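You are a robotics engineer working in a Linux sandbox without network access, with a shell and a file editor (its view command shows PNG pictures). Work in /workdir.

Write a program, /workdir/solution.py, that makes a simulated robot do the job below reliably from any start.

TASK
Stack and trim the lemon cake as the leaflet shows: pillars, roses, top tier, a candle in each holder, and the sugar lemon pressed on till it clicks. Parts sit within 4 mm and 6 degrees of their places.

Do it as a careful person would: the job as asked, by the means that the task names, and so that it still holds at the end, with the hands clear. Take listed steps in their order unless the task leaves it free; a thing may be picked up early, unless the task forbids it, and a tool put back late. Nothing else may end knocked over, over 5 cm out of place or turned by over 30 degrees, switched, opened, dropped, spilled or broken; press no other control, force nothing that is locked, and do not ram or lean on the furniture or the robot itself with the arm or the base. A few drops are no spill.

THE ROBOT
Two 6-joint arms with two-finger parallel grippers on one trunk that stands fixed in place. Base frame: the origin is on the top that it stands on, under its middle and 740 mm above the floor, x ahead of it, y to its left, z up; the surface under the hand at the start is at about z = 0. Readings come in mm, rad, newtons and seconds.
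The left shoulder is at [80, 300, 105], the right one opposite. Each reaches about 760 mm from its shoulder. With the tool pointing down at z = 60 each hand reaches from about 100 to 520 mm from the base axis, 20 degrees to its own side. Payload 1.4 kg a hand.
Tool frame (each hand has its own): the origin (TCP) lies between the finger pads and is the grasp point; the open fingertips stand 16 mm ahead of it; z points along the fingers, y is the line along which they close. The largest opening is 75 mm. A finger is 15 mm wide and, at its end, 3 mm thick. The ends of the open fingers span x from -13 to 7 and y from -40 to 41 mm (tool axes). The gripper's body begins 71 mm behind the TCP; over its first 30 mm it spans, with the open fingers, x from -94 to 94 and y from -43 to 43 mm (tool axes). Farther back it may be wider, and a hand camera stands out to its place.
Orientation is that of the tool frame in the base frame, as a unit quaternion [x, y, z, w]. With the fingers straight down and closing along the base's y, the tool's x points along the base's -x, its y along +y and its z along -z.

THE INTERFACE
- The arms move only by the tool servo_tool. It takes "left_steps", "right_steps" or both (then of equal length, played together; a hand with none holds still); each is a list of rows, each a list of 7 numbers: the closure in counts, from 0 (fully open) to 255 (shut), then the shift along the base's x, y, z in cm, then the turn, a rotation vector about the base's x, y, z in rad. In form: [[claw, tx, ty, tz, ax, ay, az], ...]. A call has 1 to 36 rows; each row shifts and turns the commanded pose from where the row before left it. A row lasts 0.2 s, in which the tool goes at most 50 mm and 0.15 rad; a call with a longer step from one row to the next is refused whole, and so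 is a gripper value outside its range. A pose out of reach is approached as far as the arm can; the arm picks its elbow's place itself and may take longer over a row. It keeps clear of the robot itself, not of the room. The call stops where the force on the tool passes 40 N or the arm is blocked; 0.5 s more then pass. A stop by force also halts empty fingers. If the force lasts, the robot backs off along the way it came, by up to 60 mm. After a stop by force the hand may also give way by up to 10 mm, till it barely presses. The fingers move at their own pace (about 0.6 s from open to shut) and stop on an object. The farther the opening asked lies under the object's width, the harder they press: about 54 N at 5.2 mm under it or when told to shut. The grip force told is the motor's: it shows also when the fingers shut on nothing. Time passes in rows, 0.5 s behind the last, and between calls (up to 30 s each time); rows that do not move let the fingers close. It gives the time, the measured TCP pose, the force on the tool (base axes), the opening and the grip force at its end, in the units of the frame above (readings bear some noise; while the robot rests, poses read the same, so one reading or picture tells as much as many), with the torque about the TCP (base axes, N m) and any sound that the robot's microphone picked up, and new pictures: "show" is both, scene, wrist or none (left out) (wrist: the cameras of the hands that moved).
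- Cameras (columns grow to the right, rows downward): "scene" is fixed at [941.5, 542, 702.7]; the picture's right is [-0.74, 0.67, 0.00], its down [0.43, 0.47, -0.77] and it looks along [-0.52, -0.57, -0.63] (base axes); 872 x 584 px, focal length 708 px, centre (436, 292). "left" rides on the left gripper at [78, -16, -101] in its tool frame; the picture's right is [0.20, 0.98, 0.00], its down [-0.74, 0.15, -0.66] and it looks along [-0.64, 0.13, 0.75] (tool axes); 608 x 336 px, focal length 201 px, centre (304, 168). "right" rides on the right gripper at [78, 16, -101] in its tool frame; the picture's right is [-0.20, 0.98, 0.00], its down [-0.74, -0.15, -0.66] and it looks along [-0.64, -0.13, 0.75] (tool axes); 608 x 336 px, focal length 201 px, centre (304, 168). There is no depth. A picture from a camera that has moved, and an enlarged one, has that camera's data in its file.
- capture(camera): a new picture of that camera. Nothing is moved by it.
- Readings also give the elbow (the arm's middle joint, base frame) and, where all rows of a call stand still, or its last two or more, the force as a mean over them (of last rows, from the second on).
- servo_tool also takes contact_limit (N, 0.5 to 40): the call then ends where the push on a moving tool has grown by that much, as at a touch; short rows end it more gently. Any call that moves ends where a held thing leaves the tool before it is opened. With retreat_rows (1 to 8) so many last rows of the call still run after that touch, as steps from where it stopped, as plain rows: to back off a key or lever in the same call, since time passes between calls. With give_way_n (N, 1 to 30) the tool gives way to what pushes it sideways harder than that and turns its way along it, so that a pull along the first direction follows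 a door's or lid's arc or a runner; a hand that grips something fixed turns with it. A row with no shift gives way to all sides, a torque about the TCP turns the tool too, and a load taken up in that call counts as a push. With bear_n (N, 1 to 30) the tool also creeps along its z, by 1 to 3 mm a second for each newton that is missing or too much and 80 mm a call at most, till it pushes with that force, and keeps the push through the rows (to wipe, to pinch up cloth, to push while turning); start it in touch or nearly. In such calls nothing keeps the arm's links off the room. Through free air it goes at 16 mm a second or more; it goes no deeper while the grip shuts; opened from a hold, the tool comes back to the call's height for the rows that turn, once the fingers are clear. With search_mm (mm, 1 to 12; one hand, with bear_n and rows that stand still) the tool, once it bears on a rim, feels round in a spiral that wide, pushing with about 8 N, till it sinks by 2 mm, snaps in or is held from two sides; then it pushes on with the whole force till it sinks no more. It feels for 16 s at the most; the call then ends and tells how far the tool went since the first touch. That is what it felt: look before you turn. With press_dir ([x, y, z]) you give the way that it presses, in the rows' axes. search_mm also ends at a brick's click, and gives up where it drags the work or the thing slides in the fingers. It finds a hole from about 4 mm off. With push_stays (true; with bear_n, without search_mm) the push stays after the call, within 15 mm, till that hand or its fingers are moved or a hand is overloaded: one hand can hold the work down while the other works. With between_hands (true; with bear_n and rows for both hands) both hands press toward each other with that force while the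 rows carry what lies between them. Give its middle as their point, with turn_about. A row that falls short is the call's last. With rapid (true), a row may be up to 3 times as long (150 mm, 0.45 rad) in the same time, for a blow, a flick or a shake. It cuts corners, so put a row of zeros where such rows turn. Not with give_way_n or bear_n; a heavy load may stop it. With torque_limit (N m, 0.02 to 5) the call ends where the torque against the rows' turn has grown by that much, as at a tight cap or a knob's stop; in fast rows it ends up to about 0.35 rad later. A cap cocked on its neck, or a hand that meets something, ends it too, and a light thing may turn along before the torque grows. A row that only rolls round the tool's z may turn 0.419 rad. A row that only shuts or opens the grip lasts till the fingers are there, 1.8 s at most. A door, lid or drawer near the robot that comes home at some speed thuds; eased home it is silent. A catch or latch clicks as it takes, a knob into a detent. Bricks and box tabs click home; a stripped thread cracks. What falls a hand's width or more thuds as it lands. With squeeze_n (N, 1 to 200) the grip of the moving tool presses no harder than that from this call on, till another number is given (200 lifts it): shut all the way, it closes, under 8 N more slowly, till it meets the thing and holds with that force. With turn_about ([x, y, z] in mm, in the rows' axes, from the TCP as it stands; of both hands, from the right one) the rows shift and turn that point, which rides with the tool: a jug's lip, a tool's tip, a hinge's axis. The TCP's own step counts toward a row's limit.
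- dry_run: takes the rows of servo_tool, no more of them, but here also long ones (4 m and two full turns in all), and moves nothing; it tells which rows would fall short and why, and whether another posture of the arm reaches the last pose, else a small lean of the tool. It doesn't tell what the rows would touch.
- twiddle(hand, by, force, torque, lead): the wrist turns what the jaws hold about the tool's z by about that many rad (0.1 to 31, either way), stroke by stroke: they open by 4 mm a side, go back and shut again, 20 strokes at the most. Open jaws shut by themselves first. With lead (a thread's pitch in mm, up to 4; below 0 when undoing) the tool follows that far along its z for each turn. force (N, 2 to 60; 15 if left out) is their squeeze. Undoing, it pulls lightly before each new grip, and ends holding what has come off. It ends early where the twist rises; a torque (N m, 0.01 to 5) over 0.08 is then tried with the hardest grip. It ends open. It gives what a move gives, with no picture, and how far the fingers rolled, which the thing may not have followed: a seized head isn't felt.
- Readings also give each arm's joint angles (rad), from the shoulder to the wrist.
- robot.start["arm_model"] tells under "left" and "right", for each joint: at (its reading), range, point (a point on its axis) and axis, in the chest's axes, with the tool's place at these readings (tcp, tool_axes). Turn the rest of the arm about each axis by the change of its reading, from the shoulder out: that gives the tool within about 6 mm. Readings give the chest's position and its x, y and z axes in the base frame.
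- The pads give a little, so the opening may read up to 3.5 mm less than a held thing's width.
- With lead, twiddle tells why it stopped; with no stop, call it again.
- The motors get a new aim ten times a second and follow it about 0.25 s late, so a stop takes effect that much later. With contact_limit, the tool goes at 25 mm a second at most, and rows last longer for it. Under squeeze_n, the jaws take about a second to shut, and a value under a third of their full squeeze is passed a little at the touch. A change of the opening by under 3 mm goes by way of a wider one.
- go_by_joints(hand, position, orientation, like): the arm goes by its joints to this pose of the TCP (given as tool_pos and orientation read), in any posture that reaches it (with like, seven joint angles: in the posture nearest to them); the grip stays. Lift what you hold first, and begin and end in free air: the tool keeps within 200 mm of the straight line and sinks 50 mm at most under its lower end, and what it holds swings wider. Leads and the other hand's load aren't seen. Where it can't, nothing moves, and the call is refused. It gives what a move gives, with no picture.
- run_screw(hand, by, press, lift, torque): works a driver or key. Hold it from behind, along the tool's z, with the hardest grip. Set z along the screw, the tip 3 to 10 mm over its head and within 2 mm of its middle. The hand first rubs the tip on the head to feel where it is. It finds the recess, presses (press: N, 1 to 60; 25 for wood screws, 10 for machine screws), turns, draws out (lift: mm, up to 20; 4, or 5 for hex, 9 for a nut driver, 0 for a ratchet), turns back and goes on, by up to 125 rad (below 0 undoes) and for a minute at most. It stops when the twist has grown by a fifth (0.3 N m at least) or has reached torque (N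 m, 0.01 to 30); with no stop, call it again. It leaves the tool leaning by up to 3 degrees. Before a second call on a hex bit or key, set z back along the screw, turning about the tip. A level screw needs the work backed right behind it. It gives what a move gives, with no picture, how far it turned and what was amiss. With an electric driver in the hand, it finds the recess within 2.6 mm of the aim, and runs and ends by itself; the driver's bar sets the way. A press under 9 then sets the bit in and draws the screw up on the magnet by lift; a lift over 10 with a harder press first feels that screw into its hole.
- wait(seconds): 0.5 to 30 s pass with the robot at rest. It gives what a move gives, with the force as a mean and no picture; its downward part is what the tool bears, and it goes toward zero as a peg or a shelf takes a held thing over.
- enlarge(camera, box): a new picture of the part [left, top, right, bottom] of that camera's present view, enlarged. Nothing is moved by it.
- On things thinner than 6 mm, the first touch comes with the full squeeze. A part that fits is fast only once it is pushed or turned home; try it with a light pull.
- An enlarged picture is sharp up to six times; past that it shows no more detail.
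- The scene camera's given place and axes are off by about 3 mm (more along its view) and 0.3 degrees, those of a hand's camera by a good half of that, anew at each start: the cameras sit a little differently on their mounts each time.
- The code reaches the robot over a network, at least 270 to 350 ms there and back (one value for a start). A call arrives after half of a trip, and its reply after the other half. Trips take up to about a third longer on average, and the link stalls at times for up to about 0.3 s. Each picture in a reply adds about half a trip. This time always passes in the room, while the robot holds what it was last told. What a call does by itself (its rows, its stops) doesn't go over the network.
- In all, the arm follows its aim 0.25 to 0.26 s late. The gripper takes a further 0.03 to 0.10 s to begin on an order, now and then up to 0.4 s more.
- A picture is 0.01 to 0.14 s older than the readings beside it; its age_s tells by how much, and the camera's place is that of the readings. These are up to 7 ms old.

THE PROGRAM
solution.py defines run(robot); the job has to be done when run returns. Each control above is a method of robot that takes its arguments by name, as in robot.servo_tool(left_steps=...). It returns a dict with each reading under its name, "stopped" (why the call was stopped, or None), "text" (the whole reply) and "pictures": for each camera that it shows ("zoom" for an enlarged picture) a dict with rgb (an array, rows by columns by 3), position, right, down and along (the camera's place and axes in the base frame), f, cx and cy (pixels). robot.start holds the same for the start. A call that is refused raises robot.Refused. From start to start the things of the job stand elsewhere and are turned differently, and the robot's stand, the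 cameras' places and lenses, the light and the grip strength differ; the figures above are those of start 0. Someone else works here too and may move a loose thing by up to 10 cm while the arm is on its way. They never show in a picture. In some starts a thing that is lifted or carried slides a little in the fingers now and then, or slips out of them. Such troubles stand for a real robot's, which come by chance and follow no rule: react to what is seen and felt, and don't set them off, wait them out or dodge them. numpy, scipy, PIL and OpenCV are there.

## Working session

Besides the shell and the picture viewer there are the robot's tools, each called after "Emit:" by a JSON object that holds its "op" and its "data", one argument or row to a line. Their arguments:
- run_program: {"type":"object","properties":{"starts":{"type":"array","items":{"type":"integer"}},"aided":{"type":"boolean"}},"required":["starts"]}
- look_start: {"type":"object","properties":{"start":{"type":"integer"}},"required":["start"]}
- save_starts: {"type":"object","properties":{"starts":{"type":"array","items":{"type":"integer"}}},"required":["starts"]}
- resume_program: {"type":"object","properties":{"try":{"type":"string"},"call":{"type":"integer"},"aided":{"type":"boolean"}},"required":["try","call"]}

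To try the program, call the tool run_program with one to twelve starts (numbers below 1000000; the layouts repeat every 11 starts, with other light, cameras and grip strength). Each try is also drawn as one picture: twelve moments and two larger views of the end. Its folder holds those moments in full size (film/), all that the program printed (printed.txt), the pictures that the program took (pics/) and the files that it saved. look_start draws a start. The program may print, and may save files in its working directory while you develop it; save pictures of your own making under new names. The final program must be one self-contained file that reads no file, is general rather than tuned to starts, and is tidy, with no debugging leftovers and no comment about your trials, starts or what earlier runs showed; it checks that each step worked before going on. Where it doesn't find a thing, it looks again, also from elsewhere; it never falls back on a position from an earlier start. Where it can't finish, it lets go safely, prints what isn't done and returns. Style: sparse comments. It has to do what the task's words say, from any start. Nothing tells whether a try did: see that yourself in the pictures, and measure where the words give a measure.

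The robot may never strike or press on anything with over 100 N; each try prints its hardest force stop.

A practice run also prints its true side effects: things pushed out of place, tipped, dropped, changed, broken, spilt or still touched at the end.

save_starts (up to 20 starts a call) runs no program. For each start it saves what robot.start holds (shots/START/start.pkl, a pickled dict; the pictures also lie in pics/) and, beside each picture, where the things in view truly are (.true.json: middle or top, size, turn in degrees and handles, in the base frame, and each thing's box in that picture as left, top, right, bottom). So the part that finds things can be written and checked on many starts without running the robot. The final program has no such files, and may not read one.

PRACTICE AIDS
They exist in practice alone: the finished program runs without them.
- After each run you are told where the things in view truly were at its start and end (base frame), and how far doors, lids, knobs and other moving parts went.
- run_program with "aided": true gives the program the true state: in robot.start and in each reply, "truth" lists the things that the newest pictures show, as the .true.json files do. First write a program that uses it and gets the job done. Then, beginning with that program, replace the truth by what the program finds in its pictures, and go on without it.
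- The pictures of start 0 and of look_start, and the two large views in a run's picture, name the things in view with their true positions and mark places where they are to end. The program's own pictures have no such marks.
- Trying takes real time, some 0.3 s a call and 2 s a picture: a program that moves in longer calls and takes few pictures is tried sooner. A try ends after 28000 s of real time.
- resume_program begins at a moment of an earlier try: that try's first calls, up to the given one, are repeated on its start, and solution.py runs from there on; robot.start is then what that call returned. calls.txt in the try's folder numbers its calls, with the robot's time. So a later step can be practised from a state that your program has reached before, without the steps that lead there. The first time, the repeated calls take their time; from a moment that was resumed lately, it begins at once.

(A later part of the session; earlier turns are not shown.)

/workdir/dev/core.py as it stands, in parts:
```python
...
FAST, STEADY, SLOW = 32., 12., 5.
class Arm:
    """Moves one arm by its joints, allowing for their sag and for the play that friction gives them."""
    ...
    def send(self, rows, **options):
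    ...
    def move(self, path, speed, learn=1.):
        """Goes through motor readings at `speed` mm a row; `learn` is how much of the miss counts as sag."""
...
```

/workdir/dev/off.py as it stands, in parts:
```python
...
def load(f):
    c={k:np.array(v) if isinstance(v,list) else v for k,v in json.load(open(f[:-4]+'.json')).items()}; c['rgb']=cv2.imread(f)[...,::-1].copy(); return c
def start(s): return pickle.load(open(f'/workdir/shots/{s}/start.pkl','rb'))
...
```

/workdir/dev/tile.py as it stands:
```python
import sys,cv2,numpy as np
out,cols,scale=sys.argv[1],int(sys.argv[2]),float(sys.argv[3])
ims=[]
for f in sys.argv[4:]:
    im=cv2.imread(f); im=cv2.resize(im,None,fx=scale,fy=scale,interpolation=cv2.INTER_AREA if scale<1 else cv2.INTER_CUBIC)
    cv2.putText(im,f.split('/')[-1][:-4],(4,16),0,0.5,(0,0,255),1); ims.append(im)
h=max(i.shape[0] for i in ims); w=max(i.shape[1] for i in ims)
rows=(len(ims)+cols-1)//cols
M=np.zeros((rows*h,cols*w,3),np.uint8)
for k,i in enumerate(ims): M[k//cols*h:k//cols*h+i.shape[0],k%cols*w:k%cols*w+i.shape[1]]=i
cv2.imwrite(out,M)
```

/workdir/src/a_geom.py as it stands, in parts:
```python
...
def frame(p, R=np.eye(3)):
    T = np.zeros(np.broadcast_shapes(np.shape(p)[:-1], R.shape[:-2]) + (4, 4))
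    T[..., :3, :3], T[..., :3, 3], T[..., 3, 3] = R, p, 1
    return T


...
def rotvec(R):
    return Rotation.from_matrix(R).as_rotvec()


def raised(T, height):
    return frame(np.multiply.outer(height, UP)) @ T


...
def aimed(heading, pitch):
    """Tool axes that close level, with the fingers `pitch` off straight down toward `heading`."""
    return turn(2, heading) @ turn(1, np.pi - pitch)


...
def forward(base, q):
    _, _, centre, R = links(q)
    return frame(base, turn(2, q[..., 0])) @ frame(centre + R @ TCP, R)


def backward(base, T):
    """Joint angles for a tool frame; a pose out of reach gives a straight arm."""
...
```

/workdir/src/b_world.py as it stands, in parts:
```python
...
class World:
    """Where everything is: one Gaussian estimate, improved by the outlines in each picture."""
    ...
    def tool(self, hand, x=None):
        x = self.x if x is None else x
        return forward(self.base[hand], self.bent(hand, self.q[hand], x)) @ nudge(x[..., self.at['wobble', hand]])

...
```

```bash
cd /workdir && cat src/e_job.py; cat dev/log.py dev/dbg.py dev/off.py dev/build.sh
```

```text
# ---------------------------------------------------------------- moving

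PLAY = np.array([3, 6.5, 6.5, 6.5, 4.5, 3.5]) / 1000
PARKED = {'left': np.array([.75, .05, 1.45, 1.2, 0, 0]), 'right': np.array([-.75, .05, 1.45, 1.2, 0, 0])}
FAST, STEADY, SLOW = 32., 12., 5.


class Arm:
    """Moves one arm by its joints, allowing for their sag and for the play that friction gives them."""

    def __init__(self, robot, world, hand):
        self.robot, self.world, self.hand = robot, world, hand
        self.aim = forward(world.base[hand], world.q[hand])
        self.sag, self.side = np.zeros(6), np.zeros(6)
        self.opening = world.width[hand]
        self.reply = robot.start

    def send(self, rows, **options):
        world, hand = self.world, self.hand
        claw = float(np.clip(255 * (1 - self.opening / 75), 0, 255))
        self.reply = self.robot.servo_tool(**{hand + '_steps': [[claw, *map(float, row)] for row in rows]}, **options)
        world.read(self.reply)
        if self.reply['stopped'] or 'out of reach' in self.reply['text']:
            self.aim, self.sag, self.side = forward(world.base[hand], world.q[hand]), np.zeros(6), np.zeros(6)
            return False
        return True

    def grip(self, opening, **options):
        self.opening = opening
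        self.send([np.zeros(6)], **options)

    def move(self, path, speed, learn=1.):
        """Goes through motor readings at `speed` mm a row; `learn` is how much of the miss counts as sag."""
        base = self.world.base[self.hand]
        corners = np.array([self.world.q[self.hand], *path])
        dense = np.vstack([corners[:1]] + [np.linspace(a, b, 13)[1:] for a, b in zip(corners, corners[1:])])
        T = forward(base, dense)
        turns = norm(rotvec(T[1:, :3, :3] @ np.swapaxes(T[:-1, :3, :3], 1, 2)))
        length = np.r_[0, np.cumsum(np.maximum(norm(np.diff(T[:, :3, 3], axis=0)), 300 * turns) + 1e-6)]
        count = int(length[-1] / speed) + 1
        pace = np.ones(count) if count < 3 else np.r_[.4, np.ones(count - 1), .6, .25]
        marks = np.cumsum(pace) / pace.sum() * length[-1]
        rows, before = [], corners[0]
        for q in np.array([np.interp(marks, length, column) for column in dense.T]).T:
            self.side, before = np.clip(self.side + (q - before) / .003, -1, 1), q
            aim = forward(base, np.clip(q + self.sag + PLAY * self.side, JOINT_LOW - [0, 1, .15, -.005, -.005, -.005], JOINT_HIGH - .005))
            row = np.r_[(aim - self.aim)[:3, 3] / 10, rotvec(aim[:3, :3] @ self.aim[:3, :3].T)]
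            parts = int(max(norm(row[:3]) / 4.9, norm(row[3:]) / .145)) + 1
            rows, self.aim = rows + [row / parts] * parts, aim
        if not all(self.send(rows[k:k + 36]) for k in range(0, len(rows), 36)):
            return False
        self.sag += learn * (corners[-1] - self.world.q[self.hand])
        return True

    def miss(self, T, point):
        """How far a point of the tool stands from where it would with the tool at T."""
        return (apply(self.world.tool(self.hand), point[None]) - apply(T, point[None]))[0]

    def settle(self, T, within, point=np.zeros(3), tries=4, speed=STEADY):
        for _ in range(tries):
            if norm(self.miss(T, point) * [1, 1, .7]) < within:
                break
            if not self.move([self.world.joints(self.hand, T)], speed, .8):
                break
        return norm(self.miss(T, point))

    def straight(self, T, speed, learn):
        """Goes to T along a straight line."""
        now = self.world.tool(self.hand)
        t = np.linspace(0, 1, 5)[1:, None]
        turns = Rotation.from_rotvec(t * rotvec(T[:3, :3] @ now[:3, :3].T)).as_matrix()
        line = frame(now[:3, 3] + t * (T - now)[:3, 3], turns @ now[:3, :3])
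        return self.move(self.world.joints(self.hand, line), speed, learn)


# ---------------------------------------------------------------- the job

class Moved(Trouble):
    """A thing is no longer where it was seen."""


class Job:
    def __init__(self, robot):
        self.robot, self.world = robot, World(robot.start)
        self.planner = Planner(self.world)
        self.arms = {hand: Arm(robot, self.world, hand) for hand in HANDS}
        self.wide = dict(robot.start['pictures'])
        self.ready = set()

    def note(self, *words):
        pass

    # looking

    def zoom(self, name, points, most):
        pixels = project(self.wide[name], apply(inverse(self.world.camera(name, self.wide[name])), points))
        return self.robot.enlarge(camera=name, box=zoom_box(self.wide[name], pixels, most))['pictures']['zoom']

    def scene(self):
        self.wide['scene'] = self.robot.capture(camera='scene')['pictures']['scene']
        return self.wide['scene']

    def extent(self, key):
        if key in BOARDS:
            return apply(self.world.pose(key), grid(*(BOARDS[key] + [[-15, -15, 0], [15, 15, 50]]).T))
        radius, height = {'cake': (115, 130), 'tier': (75, 85), 'lemon': (60, 40)}[key]
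        return apply(self.world.pose(key), np.vstack([ring(radius, 8, 0), ring(radius / 2, 8, height)]))

    def pin_down(self, key, turns):
        """Refines a roughly known place in an enlarged scene picture; tells whether the thing is there."""
        world = self.world
        picture = self.zoom('scene', self.extent(key), 5)
        sweep_place(world, 'scene', picture, key, 15, 3, turns)
        sweep_place(world, 'scene', picture, key, 3, 1, np.radians([-2, -1, 0, 1, 2]) if len(turns) > 1 else turns)
        world.reset(key, world.x[world.at[key]].copy(), [30, 30, .3 if len(turns) > 1 else .01])
        saved = world.x.copy(), world.P.copy()
        share, amount = world.share(world.observe('scene', picture, key, False), key)
        self.note('pin', key, share, amount, world.x[world.at[key]])
        if share > .6 and amount > 25:
            return True
        world.x, world.P = saved
        return False

    def survey(self):
        world, picture = self.world, self.scene()
        tens = np.radians(np.arange(-40, 41, 10))
        middles = {'cake': (450, 0), 'tray': (480, 320), 'block': (420, -260)}
        for key, middle in middles.items():
            world.reset(key, (*middle, np.pi / 2), [30, 30, .3])
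        for key in middles:
            sweep_place(world, 'scene', picture, key, 260, 10, [0] if key == 'cake' else tens)
        world.leaflet = find_leaflet(world, picture)[0]
        for key, most, step in (('cake', 90, 4), ('tray', 10, 2), ('block', 10, 2), ('tier', 45, 3), ('lemon', 0, 1)):
            if not self.pin_down(key, np.radians(np.arange(-most, most + 1, step))):
                raise Trouble(f'the {key} was not found')

    def root(self, slot):
        return 'cake' if slot.carrier == 'tier' else slot.carrier

    def look(self, hand, slot, radius=45):
        """Looks at a slot with a hand's camera and improves the estimate."""
        world = self.world
        T = world.pose(slot)
        if slot.kind == 'tier':
            radius = 95
        points = [apply(T, ring(radius, 8, -55 if slot is world.goal['tier'][0] else 0)), apply(T, np.array([[0, 0, KINDS[slot.kind].height + 10.]])),
                  apply(world.tool(hand), grid([7], (-22, 22), (16, -10)))]
        picture = self.zoom(hand, np.vstack(points), 3.2)
        key, held = self.root(slot), ('held', hand)
        saved = world.x.copy(), world.P.copy()
        for attempt in range(3):
            seen = world.observe(hand, picture)
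            there, amount = world.share(seen, key)
            grasped = world.share(seen, held)[0] if hand in world.held else 1
            self.note('look', hand, there, amount, grasped)
            if (there > .6 or amount < 25) and grasped > .55:
                return seen
            world.x, world.P = saved[0].copy(), saved[1].copy()
            if there <= .6:
                world.loosen(('wobble', hand), six(2 + 2 * attempt, .01))
            if grasped <= .55:
                world.loosen(held, np.array([2, 2, 4, .06, .06, .01]) * (1 + attempt))
        world.x, world.P = saved
        raise Trouble(f'the {slot.kind} or the {key} is not seen where it should be')

    # moving about

    def travel(self, hand, goal, opening=None):
        arm = self.arms[hand]
        if opening is not None:
            arm.opening = opening
        width = max(self.world.width[hand], arm.opening)
        path = self.planner.way(hand, goal, width)
        self.note('travel', hand, self.planner.lack)
        if not arm.move(path, FAST, .7):
            raise Trouble(f'the {hand} arm was stopped on its way')

    def park(self, hand):
        if norm(self.world.q[hand] - PARKED[hand]) > .1:
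            self.travel(hand, PARKED[hand])

    def approach(self, hand, slot, low, opening):
        """Brings a hand to a lookout above the tool frame `low`."""
        self.park(HANDS[hand == 'left'])
        width = self.world.width[hand] if opening is None else opening
        self.travel(hand, self.planner.lookout(hand, low, width, self.planner.obstacles(slot)), opening)

    def withdraw(self, hand, without=None):
        arm = self.arms[hand]
        goal = self.planner.lookout(hand, self.world.tool(hand), self.world.width[hand], self.planner.obstacles(without))
        arm.move([goal], STEADY, .7)

    def get_bearings(self, hand):
        """Two first looks from high up, which tell how the arm and its camera are off."""
        world = self.world
        self.park(HANDS[hand == 'left'])
        for key in ('tray' if hand == 'left' else 'block', 'cake'):
            middle = world.pose(key)[:3, 3]
            out = middle - world.base[hand]
            heading = np.arctan2(out[1], out[0])
            options = grid(np.radians([-25, 0, 25]), np.radians([15, 25, 35]), (0, 40, 80))
            places = middle + [0, 0, 185] - options[:, 2:] * out / norm(out)
            q = world.joints(hand, frame(places, aimed(heading + options[:, 0], options[:, 1])))
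            clear, leaflet = self.planner.clearance(hand, q, 40, self.planner.obstacles())
            cost = self.planner.joint_cost(q) + np.maximum(0, 40 - np.minimum(clear, leaflet)) / 5 + abs(options) @ [1, 2, .01]
            self.travel(hand, q[cost.argmin()], 40)
            picture = self.zoom(hand, np.vstack([self.extent(key), apply(world.tool(hand), grid([7], (-30, 30), (16, -15)))]), 2)
            share = world.share(world.observe(hand, picture), key)
            self.note('bearings', hand, key, share)
            if share[0] < .6:
                raise Trouble(f'the {hand} camera does not see the {key}')
        self.ready.add(hand)

    # picking and placing

    def pick(self, hand, slot, pitch, heading):
        world, arm, kind = self.world, self.arms[hand], KINDS[slot.kind]

        def grasp(height=0.):
            return raised(world.pose(slot) @ planar([0, 0, heading]) @ inverse(kind.grip(pitch)), height)
        self.approach(hand, slot, grasp(slot.depth + 6), kind.width + PICK_GAP)
        self.look(hand, slot, 60)
        arm.move([world.joints(hand, grasp(slot.depth + 6))], STEADY, .8)
        self.look(hand, slot)
        arm.settle(grasp(slot.depth + 6), 1.5)
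        arm.straight(grasp(1), STEADY, .8)
        left = arm.settle(grasp(), .9, tries=3)
        self.note('at grasp', arm.miss(grasp(), np.zeros(3)))
        if left > 4:
            raise Trouble(f'the fingers did not get down to the {slot.kind}')
        arm.grip(0, squeeze_n=kind.squeeze)
        if abs(world.width[hand] - kind.width + 1.5) > 3:
            raise Trouble(f'the grasp missed the {slot.kind}')
        self.look(hand, slot)
        grip = inverse(world.tool(hand)) @ world.pose(slot)
        self.note('grasped', world.width[hand], (grip @ [0, 0, kind.height, 1])[:3], grip[1, 2])
        grip = nudge(np.r_[0, 0, 0, np.cross(grip[:3, 2], [0, -1, 0]) * grip[1, 2]]) @ grip
        grip[1, 3] = 0
        world.take(hand, slot.kind, grip, [.6, .6, .6, .015, .015, .02 if slot.kind == 'tier' else .001])
        slot.filled = False
        self.bare_sag = arm.sag.copy()
        top = raised(world.tool(hand), slot.depth + 6)
        arm.straight(top, SLOW, .8)
        if arm.miss(top, np.zeros(3))[2] < -3:
            arm.settle(top, 3, tries=3)
        self.note('lifted', arm.miss(top, np.zeros(3)), world.width[hand], arm.reply[hand + '_ft_force'])
        self.withdraw(hand)

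    def place(self, hand, slot):
        world, arm, kind = self.world, self.arms[hand], KINDS[slot.kind]
        costs = self.planner.stations(hand, slot, world.in_hand(hand)[None], kind.width + DROP_GAP, self.planner.obstacles())[0]
        if slot.kind == 'tier':
            costs[np.arange(len(costs)) % (len(costs) // 4) > 0] = np.inf
        if not np.isfinite(costs.min()):
            raise Trouble(f'there is no room to set the {slot.kind} down')
        heading = HEADINGS[costs.argmin()]
        self.note('place', costs.min())

        def seat(height=0.):
            return raised(world.pose(slot) @ planar([0, 0, heading]) @ inverse(world.in_hand(hand)), height)

        def tip():
            return (world.in_hand(hand) @ [0, 0, kind.tip, 1])[:3]
        self.approach(hand, slot, seat(slot.depth + 6), None)
        self.look(hand, slot, 60)
        arm.move([world.joints(hand, seat(slot.depth + 9))], STEADY, .8)
        for attempt in range(4):
            for look in range(5):
                self.look(hand, slot)
                miss = arm.miss(seat(slot.depth + 3.5), tip())
                self.note('hover', miss)
                if norm(miss[:2]) < .8 and abs(miss[2]) < 2:
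                    break
                arm.settle(seat(slot.depth + 3.5), .5, tip(), 3)
            entered = seat(slot.depth - 6)
            arm.straight(entered, SLOW, 0)
            if arm.miss(entered, tip())[2] > 2:
                arm.straight(raised(entered, -2), SLOW, 0)
            self.note('entered', arm.miss(entered, tip()), arm.reply[hand + '_ft_force'])
            if arm.miss(entered, tip())[2] < 3:
                break
            self.look(hand, slot)
            arm.straight(seat(slot.depth + 5), SLOW, 0)
            world.loosen(('held', hand), [1.5, 1.5, 2, .03, .03, .001])
        else:
            raise Trouble(f'the {slot.kind} does not go in')
        if slot.kind == 'tier':
            arm.sag = self.bare_sag
        for push in (0, 3, 6):
            arm.straight(seat(-push), SLOW, 0)
            self.note('seated', arm.miss(seat(), tip()), arm.reply[hand + '_ft_force'])
            if arm.miss(seat(), tip())[2] < 1.5:
                break
        if slot.kind == 'lemon':
            self.press(hand, seat())
        self.look(hand, slot)
        arm.grip(kind.width + DROP_GAP)
        del world.held[hand]
        slot.filled = True
        if slot.kind in world.at:
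            world.reset(slot.kind, 0, [.6, .6, .015])
        arm.straight(raised(seat_tool := world.tool(hand), slot.depth / 2 + 10), STEADY, .8)
        self.withdraw(hand)
        seen = self.look(hand, slot)
        self.note('placed', seen.get(slot))

    def press(self, hand, seat):
        arm = self.arms[hand]
        for push in range(4, 30, 4):
            arm.straight(raised(seat, -push), SLOW, 0)
            self.note('press', push, arm.miss(seat, np.zeros(3)), arm.reply[hand + '_ft_force'], arm.reply['text'][-200:])
            if 'click' in arm.reply['text']:
                break
        arm.straight(seat, SLOW, 0)

    def fill(self, kind):
        """Fills all places of one kind, the ones that are hardest to get at first."""
        world = self.world
        side = world.base['right' if world.stock[kind][0].carrier == 'block' else 'left']
        goals = sorted(world.goal[kind], key=lambda slot: -norm(world.pose(slot)[:2, 3] - side[:2] * [1, .4]))
        for index, goal in enumerate(goals):
            later = goals[index + 1:]
            while not goal.filled:
                waiting = [slot for slot in later if slot.filled]
                cost, hand, source, slot, pitch, heading = self.planner.route(
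                    waiting or [slot for slot in world.stock[kind] if slot.filled], goal, [] if waiting else later)
                self.note('ROUTE', kind, hand, cost, np.degrees(pitch), source, slot)
                if not np.isfinite(cost):
                    raise Trouble(f'no way was found to bring the {kind} to its place')
                if hand not in self.ready:
                    self.get_bearings(hand)
                    continue
                self.pick(hand, source, pitch, heading)
                self.place(hand, slot)

    def run(self):
        for hand, arm in self.arms.items():
            up = raised(self.world.tool(hand), 90)
            arm.move([self.world.joints(hand, up), PARKED[hand]], FAST, .7)
        self.survey()
        for kind in self.world.goal:
            self.fill(kind)
        for hand in HANDS:
            self.park(hand)


def run(robot):
    try:
        Job(robot).run()
    except Trouble as trouble:
        print('Not finished:', trouble)


import pickle, time, traceback, copy, os
np.set_printoptions(precision=2, suppress=True, linewidth=200)
_LOG = {'n': 0, 'calls': 0, 't': 0., 't0': time.time()}
def _w(*words):
    f = lambda w: '%.2f' % w if isinstance(w, float) else tag(w) if isinstance(w, Slot) else str(np.array(w)) if isinstance(w, (tuple, list)) else str(w)
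    with open('log.txt', 'a') as o: o.write('%4d %5.0f %s\n' % (_LOG['calls'], _LOG['t'], ' '.join(map(f, words))))
Job.note = lambda self, *words: _w(*words)
_observe = World.observe
def _obs(self, name, picture, *a, **k):
    n = _LOG['n'] = _LOG['n'] + 1
    self.last = None
    if _LOG.get('pic') is not picture:
        _LOG['pic'], _LOG['k'] = picture, n
        cv2.imwrite('i%03d.png' % n, picture['rgb'][..., ::-1])
    before = copy.deepcopy(self)
    r = _observe(self, name, picture, *a, **k)
    cv2.imwrite('o%03d.jpg' % n, overlay(self, picture, str(n)))
    pickle.dump((before.__dict__, name, {q: v for q, v in picture.items() if q != 'rgb'}, _LOG['k'], a, k, self.x), open('s%03d.pkl' % n, 'wb')) if False else None
    d = dict(before.__dict__); d['stock'] = {q: [s.filled for s in v] for q, v in d['stock'].items()}; d['goal'] = {q: [s.filled for s in v] for q, v in d['goal'].items()}; d.pop('rng')
    pickle.dump((d, name, {q: v for q, v in picture.items() if q != 'rgb'}, _LOG['k'], [x for x in a if not isinstance(x, Slot)], self.x), open('s%03d.pkl' % n, 'wb'))
    _w('  obs', n, name, '%.1f' % self.last[4] if self.last else '-')
    return r
World.observe = _obs
class _Counted:
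    def __init__(s, r): s._r = r; s.start = r.start; s.Refused = r.Refused
    def __getattr__(s, n):
        def f(**k):
            r = getattr(s._r, n)(**k); _LOG['calls'] += 1; _LOG['t'] = r.get('time', _LOG['t'])
            extra = [l for l in r['text'].split('\n') if not l.startswith(('left_', 'right_', 'time', 'chest', 'left joints', 'right joints'))]
            if n == 'servo_tool' and (r['stopped'] or extra): _w('  REPLY', r['stopped'], ' | '.join(extra)[:300])
            return r
        return f
_run = run
def run(robot):
    try:
        _run(_Counted(robot))
    except Exception:
        print(traceback.format_exc()[-700:])
    print('real %.0f s' % (time.time() - _LOG['t0']))


def overlay(world, picture, label='', scale=1.):
    im = cv2.resize(picture['rgb'][..., ::-1], None, fx=scale, fy=scale, interpolation=cv2.INTER_CUBIC)
    if getattr(world, 'last', None):
        lines, things, res, found, _ = world.last
        for p, f in zip(lines['pixels'], found):
            c = (0, 255, 0) if f > .1 else (0, 0, 255)
            cv2.circle(im, tuple(int(v) for v in ((p + .5) * scale - .5) * 16), 14, c, -1, cv2.LINE_AA, 4)
    cv2.putText(im, label, (4, 14), 0, .45, (255, 0, 255), 1)
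    return im


def tag(t):
    if isinstance(t, Slot):
        return '%s@%s%d,%d' % (t.kind[:3], t.carrier[:2], *t.local[:2, 3])
    return t if isinstance(t, str) else 'held'


def brief(seen):
    return ' '.join('%s:%.2f/%d' % (tag(k), *v) for k, v in seen.items())
import sys,json,glob,pickle,time; sys.path.insert(0,'/workdir/dev')
from core import *
exec(open('/workdir/dev/dbg.py').read())
np.set_printoptions(precision=2,suppress=True,linewidth=200)
def load(f):
    c={k:np.array(v) if isinstance(v,list) else v for k,v in json.load(open(f[:-4]+'.json')).items()}; c['rgb']=cv2.imread(f)[...,::-1].copy(); return c
def start(s): return pickle.load(open(f'/workdir/shots/{s}/start.pkl','rb'))
def truth(s):
    T=json.load(open(f'/workdir/shots/{s}/pics/000_scene.true.json'))['things']; g=lambda n:[t for t in T if t['name']==n]
    f=lambda n:np.r_[np.mean([t['centre'] for t in g(n)],0)[:2],np.radians(g(n)[0]['yaw'])]
    return dict(cake=f('bottom cake tier'),block=f('cake pillar'),tray=f('sugar rose'))
def fake(S,h,c,w):
    T=frame(c['position'],np.array([c['right'],c['down'],c['along']]).T)@inverse(camera_mount(h)); r=dict(S)
    r[h+'_tool_pos']=T[:3,3]; r[h+'_orientation']=Rotation.from_matrix(T[:3,:3]).as_quat(); r[h+'_grip_width']=w; return r
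def sheet(ims,cols,out='/workdir/v/a.png'):
    h=max(i.shape[0] for i in ims); w=max(i.shape[1] for i in ims); M=np.zeros(((len(ims)+cols-1)//cols*h,cols*w,3),np.uint8)
    for k,i in enumerate(ims): M[k//cols*h:k//cols*h+i.shape[0],k%cols*w:k%cols*w+i.shape[1]]=i
    cv2.imwrite(out,M)
#!/bin/bash
# build.sh [extra files...] -> solution.py ; dev/core.py is always the plain program
cd /workdir; cat src/[a-z]_*.py > dev/core.py; cat dev/core.py "$@" > solution.py
```

```bash
cd /workdir && cat runs/009_start2/log.txt; echo; tail -70 runs/009_start3/log.txt; ls runs/009_start3 | head -20; nproc; free -g
```

```text
   4     8   obs 1 scene 0.7
   4     8 pin cake 0.86 317.00 [401.38 138.67   1.52]
   5     8   obs 2 scene 1.0
   5     8 pin tray 0.87 889.00 [458.59 411.51   1.4 ]
   6     8   obs 3 scene 6.2
   6     8 pin block 0.96 621.00 [ 368.43 -114.58    1.83]
   7     8   obs 4 scene 1.2
   7     8 pin tier 0.86 323.00 [-0.43 -0.53 -0.  ]
   8     8   obs 5 scene 0.1
   8     8 pin lemon 0.97 40.00 [ 6.55 -1.02  0.  ]
   8     8 ROUTE pillar right 3.04 55.00 pil@bl27,-30 pil@ca28,-28
   8     8 travel right 0.00
  10    27   obs 6 right 4.2
  10    27 bearings right block [  0.92 490.  ]
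  10    27 travel right 0.42
  12    31   obs 7 right 4.6
  12    31 bearings right cake [  0.98 170.  ]
  12    31 ROUTE pillar right 3.41 60.00 pil@bl-27,30 pil@ca28,-28
  12    31 travel right 0.00
  14    38   obs 8 right 2.2
  14    38 look right 0.94 415.00 1
  16    40   obs 9 right 4.7
  16    40 look right 0.90 452.00 1
  21    48 at grasp [ 0.69 -0.12  0.74]
  23    49   obs 10 right 3.5
  23    49 look right 0.88 297.00 1
  23    49 grasped 18.60 [-0.78 -0.73  5.33] -0.01
  24    53 lifted [-0.52  0.24  0.12] 18.60 [ 0.7  0.4 -0.6]
  25    55 place 0.23
  25    55 travel right 0.00
  27    60   obs 11 right 3.6
  27    60 look right 1.00 19.00 0.80
  29    63   obs 12 right 2.3
  29    63 look right 1.00 108.00 0.71
  29    63 hover [-0.91 -0.09  3.98]
  33    68   obs 13 right 3.0
  33    68 look right 1.00 110.00 0.68
  33    68 hover [-1.42  0.15 -0.57]
  37    72   obs 14 right 3.0
  37    72 look right 1.00 106.00 0.69
  37    72 hover [-0.2   0.55  2.54]
  41    76   obs 15 right 2.2
  41    76 look right 1.00 107.00 0.68
  41    76 hover [1.65 0.26 1.47]
  45    80   obs 16 right 2.5
  45    80 look right 1.00 110.00 0.69
  45    80 hover [ 0.09 -1.33 -0.55]
  50    87 entered [2.23 2.32 5.41] [-0.7  0.3  1.4]
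  51    87   obs 17 right 2.6
  51    87 look right 0.99 115.00 0.66
  53    89   obs 18 right 2.6
  53    89 look right 1.00 107.00 0.63
  53    89 hover [ 1.59 -2.69  1.75]
  57    93   obs 19 right 2.2
  57    93 look right 1.00 115.00 0.66
  57    93 hover [-1.1  -1.51 -2.02]
  61    98   obs 20 right 2.2
  61    98 look right 1.00 106.00 0.69
  61    98 hover [ 1.36 -0.17  1.2 ]
  65   102   obs 21 right 1.8
  65   102 look right 1.00 105.00 0.67
  65   102 hover [ 0.06 -0.39  0.63]
  67   106 entered [ 0.56 -0.15  0.5 ] [0.5 0.2 1.1]
  68   108 seated [0.3  1.39 2.13] [ 0.  -0.3 -0.2]
  69   110 seated [ 0.34  2.16 -0.49] [-0.4 -2.4  0. ]
  70   110   obs 22 right 2.3
  70   110 look right 0.98 122.00 0.69
  74   116   obs 23 right 2.1
  74   116 look right 0.85 68.00 1
  74   116 placed [ 0.82 57.  ]
  74   116 ROUTE pillar right 0.40 45.00 pil@bl27,-30 pil@ca-28,-28
  74   116 travel right 1.83
  76   123   obs 24 right 2.7
  76   123 look right 0.89 350.00 1
  78   126   obs 25 right 2.7
  78   126 look right 0.83 337.00 1
  86   136 at grasp [2.45 0.28 3.91]

  83   139   obs 28 right 2.6
  83   139 look right 0.88 380.00 1
  89   147 at grasp [0.3  0.47 1.95]
  91   148   obs 29 right 1.3
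  91   148 look right 0.91 272.00 1
  91   148 grasped 19.90 [ 1.64 -0.2   5.7 ] 0.00
  92   152 lifted [-0.7  -0.28 -0.29] 19.60 [-0.1 -0.5 -1.4]
  93   154 place 0.57
  93   154 travel right 0.00
  95   160   obs 30 right 4.5
  95   160 look right 0.93 183.00 0.84
  97   162   obs 31 right 4.7
  97   162 look right 0.98 250.00 0.73
  97   162 hover [-0.21 -0.58  3.89]
 101   166   obs 32 right 2.1
 101   166 look right 0.97 233.00 0.71
 101   166 hover [2.11 2.17 5.32]
 105   170   obs 33 right 2.6
 105   170 look right 0.96 251.00 0.67
 105   170 hover [0.73 0.2  1.65]
 106   172 entered [-0.97  0.83  0.61] [1.  0.1 2. ]
 107   174 seated [ 0.2  -0.01  3.15] [1.3 2.1 1.8]
 108   176 seated [0.25 0.1  0.39] [-1.4 -1.1  1.7]
 109   176   obs 34 right 1.8
 109   176 look right 0.96 172.00 0.61
 113   182   obs 35 right 1.9
 113   182 look right 0.92 228.00 1
 113   182 placed [ 0.88 57.  ]
 113   182 ROUTE pillar right 0.99 45.00 pil@bl-27,30 pil@ca-28,28
 113   182 travel right 0.00
 115   189   obs 36 right 2.4
 115   189 look right 0.83 263.00 1
 117   192   obs 37 right 6.0
 117   192 look right 0.86 255.00 1
 122   198 at grasp [ 0.52  0.2  -0.87]
 124   200   obs 38 right 3.2
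 124   200 look right 0.89 186.00 1
 124   200 grasped 18.70 [0.31 0.47 2.77] 0.01
 125   203 lifted [-1.48 -0.35  3.93] 18.10 [-0.1 -0.2 -0.3]
 126   205 place 0.00
 126   205 travel right 0.00
 128   211   obs 39 right 3.1
 128   211 look right 0.95 340.00 0.85
 130   213   obs 40 right 1.5
 130   213 look right 0.94 372.00 0.78
 130   213 hover [-1.81  0.47  2.69]
 134   217   obs 41 right 2.0
 134   217 look right 0.93 377.00 0.80
 134   217 hover [1.14 0.18 2.41]
 138   221   obs 42 right 2.5
 138   221 look right 0.91 353.00 0.80
 138   221 hover [-0.87 -1.63 -0.91]
 142   225   obs 43 right 2.1
 142   225 look right 0.92 367.00 0.79
 142   225 hover [-0.32  0.32 -0.79]
 143   227 entered [ 0.39 -0.05  1.57] [-0.7 -1.9  0.4]
 144   229 seated [1.07 0.87 1.24] [-0.5 -0.6 -0.2]
 145   229   obs 44 right 2.5
 145   229 look right 0.92 269.00 0.74
 149   235   obs 45 right 1.5
 149   235 look right 0.90 401.00 1
 149   235 placed [ 0.87 69.  ]
 149   235 ROUTE rose left 8.28 40.00 ros@tr70,25 ros@ca35,-60
 149   235 travel right 0.00
 150   252 travel left 0.00
 152   255   obs 46 left 5.2
 152   255 bearings left tray [  0.89 206.  ]
 152   255 travel left 0.00
 154   259   obs 47 left 6.7
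 154   259 bearings left cake [  0.23 384.  ]
calls.txt
film
film.png
i001.png
i002.png
i003.png
i004.png
i005.png
i006.png
i007.png
i008.png
i009.png
i010.png
i011.png
i012.png
i013.png
i014.png
i015.png
i016.png
i017.png
2
               total        used        free      shared  buff/cache   available
Mem:               3           0           3           0           0           3
Swap:              0           0           0
```

```bash
cd /workdir && sed -n 28,50p runs/009_start2/calls.txt | cut -c1-400; ls runs/009_start2 | grep -v '^[ios][0-9]'; ls runs/009_start2/pics | head -5; tail -12 runs/009_start5/log.txt; python dev/tile.py v/a.png 2 1 runs/009_start3/o046.jpg runs/009_start3/o047.jpg runs/009_start2/o024.jpg runs/009_start2/o025.jpg
```

```text
28 63.0 s servo_tool
29 63.4 s enlarge
30 65.2 s servo_tool
31 66.4 s servo_tool
32 67.6 s servo_tool
33 67.9 s enlarge
34 69.5 s servo_tool
35 70.7 s servo_tool
36 71.7 s servo_tool
37 72.1 s enlarge
38 73.7 s servo_tool
39 74.8 s servo_tool
40 76.0 s servo_tool
41 76.4 s enlarge
42 78.0 s servo_tool
43 79.0 s servo_tool
44 80.2 s servo_tool
45 80.6 s enlarge
46 82.3 s servo_tool
47 83.4 s servo_tool
48 84.5 s servo_tool
49 85.8 s servo_tool
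50 87.0 s servo_tool
calls.txt
film
film.png
log.txt
pics
printed.txt
solution.py
000_left.json
000_left.png
000_right.json
000_right.png
000_scene.json
 158   229   obs 47 right 1.7
 158   229 look right 0.92 411.00 1
 158   229 placed [ 0.87 68.  ]
 158   229 ROUTE rose left 19.67 30.00 ros@tr70,25 ros@ca35,60
 158   229 travel right 0.00
 159   244 travel left 0.00
 161   247   obs 48 left 3.0
 161   247 bearings left tray [  0.88 235.  ]
 161   247 travel left 0.00
 162   251   REPLY None the left upper arm leant on something, up to 5 N
 163   251   obs 49 left 8.3
 163   251 bearings left cake [  0.29 421.  ]
```

View /workdir/v/a.png

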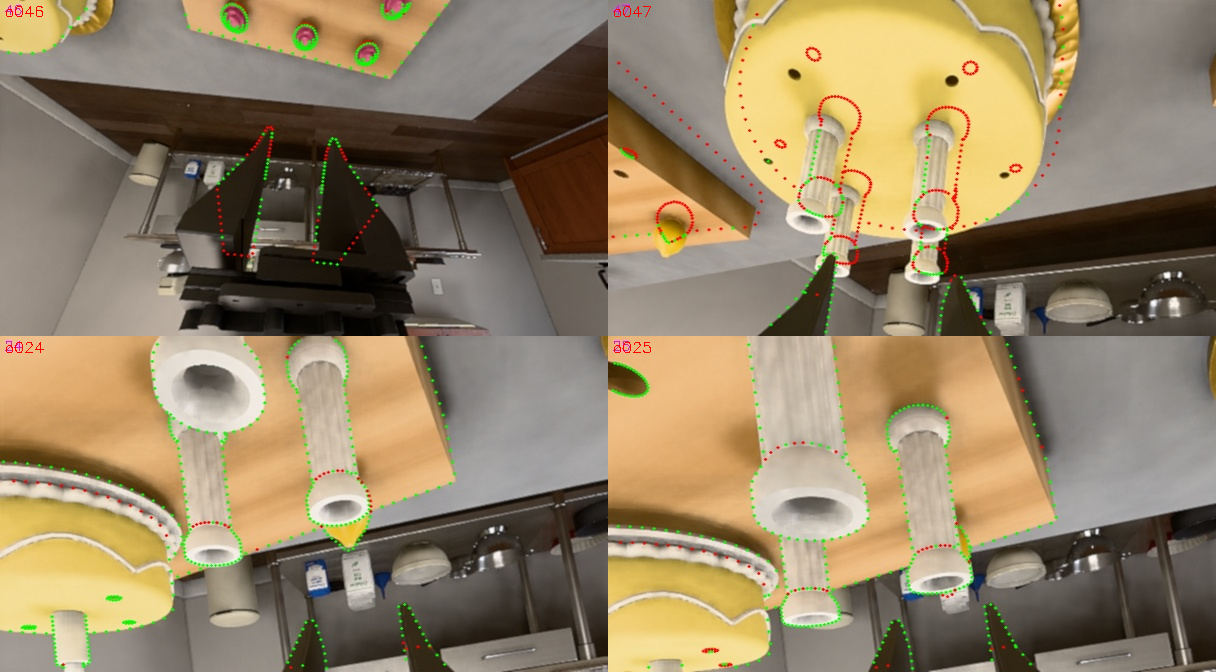

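```bash
cd /workdir && cat > dev/e6.py <<'EOF'

import pickle
def run(robot):
    w = World(robot.start); h = 'left'; base = w.base[h]
    arm = Arm(robot, w, h)
    q0 = backward(base, frame([470, 330, 210], aimed(-.3, .75)))
    arm.move([backward(base, raised(w.tool(h), 90)), q0], FAST, .7)
    rng = np.random.default_rng(int(abs(robot.start['left_tool_pos'][2] * 1000)) % 1000)
    aimq = backward(base, arm.aim); data = []; c = aimq.copy()
    for k in range(110):
        mode = k % 3 if k >= 8 else 3
        step = np.zeros(6) if mode == 3 else rng.choice([0, 2, 4, 8, 12, 16, 24], 6) * np.sign(rng.normal(size=6) - (aimq - c) / .03) / 1000
        if k % 10 == 9: step *= 0
        n = 3 if mode == 1 else 1
        rows = []
        for i in range(n):
            aim = forward(base, aimq + step * (i + 1) / n)
            rows.append(np.r_[(aim - arm.aim)[:3, 3] / 10, rotvec(aim[:3, :3] @ arm.aim[:3, :3].T)]); arm.aim = aim
        if mode == 2: rows += [np.zeros(6)] * 2
        aimq = aimq + step
        arm.send(rows)
        r = arm.reply
        data.append((mode, aimq.copy(), w.q[h].copy(), r['left_joint angles'], r['left_tool_pos'], r['left_orientation'], r['time']))
    pickle.dump(data, open('data.pkl', 'wb'))
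    r = robot.enlarge(camera='left', box=[0, 0, 304, 168]); print(r.keys(), r['text'])
EOF
bash dev/build.sh dev/e6.py
```

```text
(no output)
```

Emit:
{"op": "run_program", "data": {
  "starts": [0,1]
}}

```text
start 0: the program ran to its end; ended at 143 s after 112 calls; force stops 0; side effects: none; picture: runs/010_start0/film.png
truly, at the start (base frame, mm): bottom cake tier middle [467.0, -14.0, 33.0], turned 82.0 degrees; cake pillar middle [444.0, -275.0, 49.0], turned 97.0 degrees; cake pillar middle [438.0, -220.0, 49.0], turned 97.0 degrees; cake pillar middle [385.0, -282.0, 49.0], turned 97.0 degrees; cake pillar middle [378.0, -228.0, 49.0], turned 97.0 degrees; sugar rose middle [509.0, 185.0, 25.0], turned 85.0 degrees; sugar rose middle [515.0, 255.0, 25.0], turned 85.0 degrees; sugar rose middle [521.0, 325.0, 25.0], turned 85.0 degrees; sugar rose middle [460.0, 190.0, 25.0], turned 85.0 degrees; sugar rose middle [465.0, 259.0, 25.0], turned 85.0 degrees; sugar rose middle [471.0, 329.0, 25.0], turned 85.0 degrees; top cake tier middle [467.0, -378.0, 82.0], turned 97.0 degrees; candle holder middle [406.0, 182.0, 22.0], turned 85.0 degrees; cake candle middle [356.0, 186.0, 38.0], turned 85.0 degrees; candle holder middle [410.0, 236.0, 22.0], turned 85.0 degrees; cake candle middle [361.0, 241.0, 38.0], turned 85.0 degrees
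truly, at the end (base frame, mm): bottom cake tier middle [467.0, -14.0, 33.0], turned 82.0 degrees; cake pillar middle [444.0, -275.0, 49.0], turned 97.0 degrees; cake pillar middle [438.0, -220.0, 49.0], turned 97.0 degrees; cake pillar middle [385.0, -282.0, 49.0], turned 97.0 degrees; cake pillar middle [378.0, -228.0, 49.0], turned 97.0 degrees; sugar rose middle [509.0, 185.0, 25.0], turned 85.0 degrees; sugar rose middle [515.0, 255.0, 25.0], turned 85.0 degrees; sugar rose middle [521.0, 325.0, 25.0], turned 85.0 degrees; sugar rose middle [460.0, 190.0, 25.0], turned 85.0 degrees; sugar rose middle [465.0, 259.0, 25.0], turned 85.0 degrees; sugar rose middle [471.0, 329.0, 25.0], turned 85.0 degrees; top cake tier middle [467.0, -378.0, 82.0], turned 97.0 degrees; candle holder middle [406.0, 182.0, 22.0], turned 85.0 degrees; cake candle middle [356.0, 186.0, 38.0], turned 85.0 degrees; candle holder middle [410.0, 236.0, 22.0], turned 85.0 degrees; cake candle middle [361.0, 241.0, 38.0], turned 85.0 degrees
dict_keys(['stopped', 'text', '2.00 times; it has an f, cx and cy of its own', 'pictures']) 2.00 times; it has an f, cx and cy of its own

start 1: the program ran to its end; ended at 149 s after 112 calls; force stops 0; side effects: none; picture: runs/010_start1/film.png
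truly, at the start (base frame, mm): bottom cake tier middle [501.0, 70.0, 33.0], turned 79.0 degrees; cake pillar middle [448.0, -232.0, 49.0], turned 92.0 degrees; cake pillar middle [446.0, -177.0, 49.0], turned 92.0 degrees; cake pillar middle [388.0, -234.0, 49.0], turned 92.0 degrees; cake pillar middle [386.0, -179.0, 49.0], turned 92.0 degrees; sugar rose middle [514.0, 294.0, 25.0], turned 81.0 degrees; sugar rose middle [525.0, 363.0, 25.0], turned 81.0 degrees; sugar rose middle [537.0, 432.0, 25.0], turned 81.0 degrees; sugar rose middle [465.0, 302.0, 25.0], turned 81.0 degrees; sugar rose middle [476.0, 371.0, 25.0], turned 81.0 degrees; sugar rose middle [487.0, 440.0, 25.0], turned 81.0 degrees; top cake tier middle [461.0, -337.0, 82.0], turned 92.0 degrees; candle holder middle [410.0, 299.0, 22.0], turned 81.0 degrees; cake candle middle [361.0, 307.0, 38.0], turned 81.0 degrees; candle holder middle [419.0, 353.0, 22.0], turned 81.0 degrees; cake candle middle [370.0, 361.0, 38.0], turned 81.0 degrees
truly, at the end (base frame, mm): bottom cake tier middle [501.0, 70.0, 33.0], turned 79.0 degrees; cake pillar middle [448.0, -232.0, 49.0], turned 92.0 degrees; cake pillar middle [446.0, -177.0, 49.0], turned 92.0 degrees; cake pillar middle [388.0, -234.0, 49.0], turned 92.0 degrees; cake pillar middle [386.0, -179.0, 49.0], turned 92.0 degrees; sugar rose middle [514.0, 294.0, 25.0], turned 81.0 degrees; sugar rose middle [525.0, 363.0, 25.0], turned 81.0 degrees; sugar rose middle [537.0, 432.0, 25.0], turned 81.0 degrees; sugar rose middle [465.0, 302.0, 25.0], turned 81.0 degrees; sugar rose middle [476.0, 371.0, 25.0], turned 81.0 degrees; sugar rose middle [487.0, 440.0, 25.0], turned 81.0 degrees; top cake tier middle [461.0, -337.0, 82.0],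 turned 92.0 degrees; candle holder middle [410.0, 299.0, 22.0], turned 81.0 degrees; cake candle middle [361.0, 307.0, 38.0], turned 81.0 degrees; candle holder middle [419.0, 353.0, 22.0], turned 81.0 degrees; cake candle middle [370.0, 361.0, 38.0], turned 81.0 degrees
dict_keys(['stopped', 'text', '2.00 times; it has an f, cx and cy of its own', 'pictures']) 2.00 times; it has an f, cx and cy of its own
```

```bash
cd /workdir && cat > dev/t.py <<'EOF'
from off import *
np.set_printoptions(precision=1,suppress=True,linewidth=220)
D=pickle.load(open('runs/010_start0/data.pkl','rb'))
for k in range(1,60):
    m,a,q,j,p,o,t=D[k]; a0,q0=D[k-1][1:3]
    f=lambda v:' '.join('%5.1f'%(x*1000) for x in v)
    print(m,f(a-a0),'|',f(q-q0),'|',f(a-q))
EOF
cd dev && sed -i 's#runs/#/workdir/runs/#' t.py && python t.py
```

```text
3   0.0   0.0   0.0   0.0   0.0   0.0 |   0.0   0.0   0.0   0.0   0.0   0.0 |   2.0  -7.9   3.9  -5.7  -4.1   2.4
3   0.0   0.0   0.0   0.0   0.0   0.0 |   0.0   0.0   0.0   0.0   0.0   0.0 |   2.0  -7.9   3.9  -5.7  -4.1   2.4
3   0.0   0.0   0.0   0.0   0.0   0.0 |   0.0  -0.4   0.4  -0.0  -0.0   0.0 |   1.9  -7.6   3.5  -5.6  -4.1   2.4
3   0.0   0.0   0.0   0.0   0.0   0.0 |   0.0  -0.1   0.5  -0.4   0.0   0.0 |   1.9  -7.5   3.0  -5.2  -4.1   2.4
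3   0.0   0.0   0.0   0.0   0.0   0.0 |   0.0   0.1  -0.5   0.4   0.0   0.0 |   1.9  -7.6   3.5  -5.6  -4.1   2.4
3   0.0   0.0   0.0   0.0   0.0   0.0 |   0.0   0.0   0.0   0.0   0.0   0.0 |   1.9  -7.6   3.5  -5.6  -4.1   2.4
3   0.0   0.0   0.0   0.0   0.0   0.0 |   0.3   0.1  -0.1   0.1  -0.2   0.2 |   1.6  -7.6   3.6  -5.7  -3.9   2.2
2  16.0  -2.0  -4.0  12.0  -4.0 -24.0 |  18.3  -5.7   2.5   2.9  -8.8 -13.0 |  -0.7  -4.0  -2.9   3.4   0.9  -8.9
0   0.0   0.0   0.0   0.0   0.0   0.0 |   0.0   0.1  -0.5   0.4   0.0   0.0 |  -0.7  -4.0  -2.4   3.0   0.9  -8.9
1  -2.0 -24.0   8.0   0.0   8.0  24.0 |  -3.3 -19.1   3.7   1.2   5.2  11.9 |   0.7  -9.0   1.9   1.8   3.7   3.2
2  -8.0 -12.0  -2.0 -12.0  16.0 -12.0 |  -3.6 -13.6   5.4  -6.3  11.3  -3.3 |  -3.8  -7.4  -5.5  -3.9   8.3  -5.4
0   0.0  16.0   2.0  -8.0 -24.0   2.0 |  -3.0   3.4  -2.6 -15.1  -8.4  -3.6 |  -0.7   5.2  -0.9   3.1  -7.3   0.1
1  12.0  24.0  -2.0   0.0 -24.0 -12.0 |   6.3  26.1  -1.1   3.9 -20.9  -8.3 |   4.9   3.1  -1.8  -0.8 -10.4  -3.5
2  -4.0   0.0   8.0   2.0   4.0   0.0 |   2.4   0.5   3.2  -1.5  -8.9  -0.5 |  -1.5   2.6   3.1   2.7   2.5  -3.0
0   2.0   4.0  -8.0   0.0   2.0   4.0 |  -0.1   4.6  -2.3   1.9   4.1   4.1 |   0.6   2.0  -2.6   0.9   0.3  -3.1
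1   0.0   8.0  24.0  12.0   4.0   4.0 |   1.5   7.7  17.1   9.4  -0.5  -0.3 |  -0.9   2.4   4.2   3.5   4.8   1.2
2   4.0  -8.0 -12.0  -2.0  24.0   0.0 |   2.1   0.4  -4.0   1.6  19.6   2.0 |   1.0  -6.0  -3.8  -0.1   9.2  -0.8
0  -8.0   0.0  -8.0  16.0   8.0   4.0 |  -3.9  -2.2  -6.2   8.7   9.9   1.4 |  -3.1  -3.8  -5.6   7.2   7.3   1.8
1   0.0   0.0   0.0   0.0   0.0   0.0 |   0.0   0.1  -0.5   0.4   0.0   0.0 |  -3.1  -3.9  -5.2   6.8   7.3   1.8
2 -16.0  24.0 -16.0  -4.0 -24.0   8.0 | -19.2  12.1 -10.3  -3.0 -10.4   5.4 |   0.1   8.0 -10.8   5.7  -6.2   4.4
0  -4.0   0.0  16.0  -8.0  12.0 -24.0 |  -3.2   2.7   5.1  -5.9   3.7 -16.7 |  -0.7   5.4   0.1   3.6   2.1  -2.9
1 -16.0  -4.0   4.0  -2.0  -2.0   2.0 | -13.3   2.8  -2.6   3.3   0.3  -2.0 |  -3.4  -1.4   6.7  -1.6  -0.2   1.1
2   2.0 -24.0   0.0  24.0  -4.0  12.0 |   0.6 -22.7  11.3  12.7  -2.2   6.4 |  -2.0  -2.7  -4.6   9.7  -2.0   6.7
0   0.0 -24.0  24.0  -2.0 -12.0  16.0 |   0.9 -23.6  21.3   2.0 -13.3  22.5 |  -2.9  -3.1  -1.9   5.7  -0.7   0.2
1   8.0  12.0  -2.0 -12.0   0.0   0.0 |   4.3   7.7  -2.4   0.3  -2.8   1.9 |   0.8   1.2  -1.6  -6.7   2.1  -1.8
2 -16.0  -8.0  -4.0  -2.0   2.0  24.0 | -14.7  -1.8   0.4  -8.4   5.6  20.6 |  -0.5  -5.0  -5.9  -0.3  -1.5   1.6
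0   0.0   0.0  -2.0   4.0   2.0 -12.0 |   3.5  -0.5  -1.3   0.3  -3.1  -2.1 |  -3.9  -4.6  -6.7   3.4   3.6  -8.3
1   0.0  -8.0   0.0 -16.0  16.0  -4.0 |  -1.9  -9.9   1.3 -10.9  13.1  -8.4 |  -2.0  -2.6  -8.0  -1.7   6.5  -3.8
2   0.0   0.0   0.0   0.0   0.0   0.0 |   0.0   0.0   0.0   0.0   0.0   0.0 |  -2.0  -2.6  -8.0  -1.7   6.5  -3.8
0  24.0 -16.0   8.0  -8.0  -8.0 -24.0 |  20.1 -12.4  -1.3   0.3  -0.7 -23.3 |   1.9  -6.2   1.4 -10.0  -0.8  -4.6
1   4.0  24.0  -2.0   0.0  24.0  -2.0 |   4.8  12.3   5.3 -14.2  17.0  -6.3 |   1.1   5.5  -6.0   4.2   6.2  -0.3
2   0.0   4.0  -4.0   0.0  -2.0   8.0 |  -0.4   5.9  -4.7   3.9   0.1   4.4 |   1.5   3.7  -5.3   0.3   4.1   3.3
0 -16.0   4.0 -24.0  24.0  -4.0   4.0 |  -9.8   2.6 -17.7  16.9  -1.2   3.1 |  -4.7   5.1 -11.6   7.5   1.3   4.2
1   4.0   0.0   0.0  -8.0   0.0   2.0 |   0.6  -0.8  -1.2  -1.6  -1.5   6.1 |  -1.2   5.9 -10.4   1.1   2.9   0.1
2  -2.0   2.0   8.0   0.0   0.0   0.0 |  -7.6  -0.8   1.3  -1.2  10.1  -1.9 |   4.4   8.7  -3.7   2.2  -7.2   2.0
0 -16.0   4.0   2.0  -4.0   0.0  -2.0 |  -9.1   2.2   6.4  -4.7  -8.0  -0.8 |  -2.5  10.5  -8.1   3.0   0.8   0.8
1   8.0 -12.0 -12.0  24.0  -4.0 -12.0 |   3.9  -0.3  -6.1  17.8  -3.0  -4.4 |   1.6  -1.2 -14.0   9.2  -0.2  -6.8
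2   8.0   0.0   8.0  -4.0 -12.0   0.0 |   6.7  -0.1  -2.2   3.1  -5.3  -3.6 |   2.9  -1.2  -3.9   2.0  -6.9  -3.2
0   0.0   0.0   0.0   0.0   0.0   0.0 |   0.0   0.1  -0.5   0.4   0.0   0.0 |   2.9  -1.2  -3.4   1.6  -6.9  -3.2
1   0.0   0.0 -16.0   2.0   0.0  -4.0 |   2.0  -0.3 -16.0   8.4  -5.4  -5.3 |   0.9  -0.9  -3.4  -4.8  -1.5  -1.9
2  24.0   2.0 -16.0  16.0   8.0  12.0 |  21.6  -1.7  -3.8   4.4   3.5   7.6 |   3.3   2.7 -15.6   6.8   3.0   2.5
0   2.0  -8.0  12.0   8.0  24.0   4.0 |   6.0  -1.2  -3.2   8.3  16.4   5.7 |  -0.7  -4.0  -0.4   6.5  10.6   0.9
1  -2.0 -24.0   0.0 -16.0  -2.0  12.0 |  -3.3 -21.7   0.2  -5.2  10.3   5.9 |   0.6  -6.4  -0.7  -4.3  -1.7   6.9
2 -24.0  16.0   0.0  -2.0  -4.0  -4.0 | -19.2  -0.2   2.9  -5.2  -2.3   1.4 |  -4.2   9.8  -3.5  -1.0  -3.3   1.6
0   8.0  12.0  16.0  -8.0   0.0   8.0 |   2.7  15.8   9.0  -6.1  -1.4   4.2 |   1.1   6.0   3.5  -2.9  -1.9   5.3
1   0.0   0.0  -2.0 -12.0  12.0   0.0 |   2.6   0.0   7.2 -13.8   0.5   2.1 |  -1.5   6.0  -5.7  -1.1   9.6   3.3
2 -24.0  16.0  -2.0   0.0 -16.0 -12.0 | -24.3  12.1  -0.7  -3.8  -2.1  -8.9 |  -1.3   9.9  -7.1   2.7  -4.4   0.2
0  24.0  16.0 -24.0 -24.0   2.0 -24.0 |  18.8  17.2 -16.9 -20.7  -2.6 -16.8 |   4.0   8.6 -14.2  -0.7   0.2  -7.0
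1   0.0   0.0   0.0   0.0   0.0   0.0 |   0.3   0.1  -0.1   0.1  -0.2   0.2 |   3.7   8.6 -14.1  -0.7   0.4  -7.3
2  -8.0  -4.0   8.0   8.0  -8.0  16.0 |  -2.3   0.5   0.4  -1.1  -6.8   8.2 |  -2.0   4.1  -6.5   8.3  -0.8   0.6
0   0.0   0.0   4.0  -8.0 -16.0 -16.0 |  -3.2  -0.9  -0.3   0.3 -10.9 -13.8 |   1.2   5.0  -2.2   0.1  -5.9  -1.6
1   2.0   4.0   0.0  24.0  -2.0  12.0 |   4.1   3.6   3.0  20.0  -5.5   7.7 |  -1.0   5.4  -5.2   4.1  -2.5   2.7
2  24.0   4.0   0.0 -16.0   8.0  -4.0 |  20.0   2.5   0.2  -6.5   3.6   1.2 |   3.0   6.8  -5.5  -5.4   1.9  -2.5
0   2.0 -16.0   4.0  16.0  24.0   8.0 |   1.4  -4.8  -1.3   7.4  25.4   1.8 |   3.7  -4.3  -0.1   3.2   0.5   3.7
1  12.0 -24.0   2.0 -16.0 -16.0   8.0 |  11.5 -23.7   5.4  -6.5  -7.1   8.3 |   4.2  -4.6  -3.5  -6.3  -8.4   3.4
2  -4.0   2.0   8.0  -2.0 -12.0 -12.0 |   0.5   0.7   1.0  -2.5 -16.6  -3.5 |  -0.3  -3.3   3.5  -5.8  -3.8  -5.1
0   0.0  16.0  16.0   8.0  -8.0  -8.0 |   0.2   4.6  21.5  -4.7  -8.2  -6.4 |  -0.5   8.1  -2.0   6.9  -3.6  -6.7
1  -8.0   0.0  -2.0 -12.0 -12.0 -16.0 |  -5.7   5.8  -0.8   0.1 -10.3 -19.5 |  -2.8   2.3  -3.2  -5.3  -5.3  -3.2
2   0.0   0.0   0.0   0.0   0.0   0.0 |   0.1   0.2  -0.4   0.5  -0.7   2.0 |  -2.9   2.1  -2.8  -5.8  -4.6  -5.2
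```

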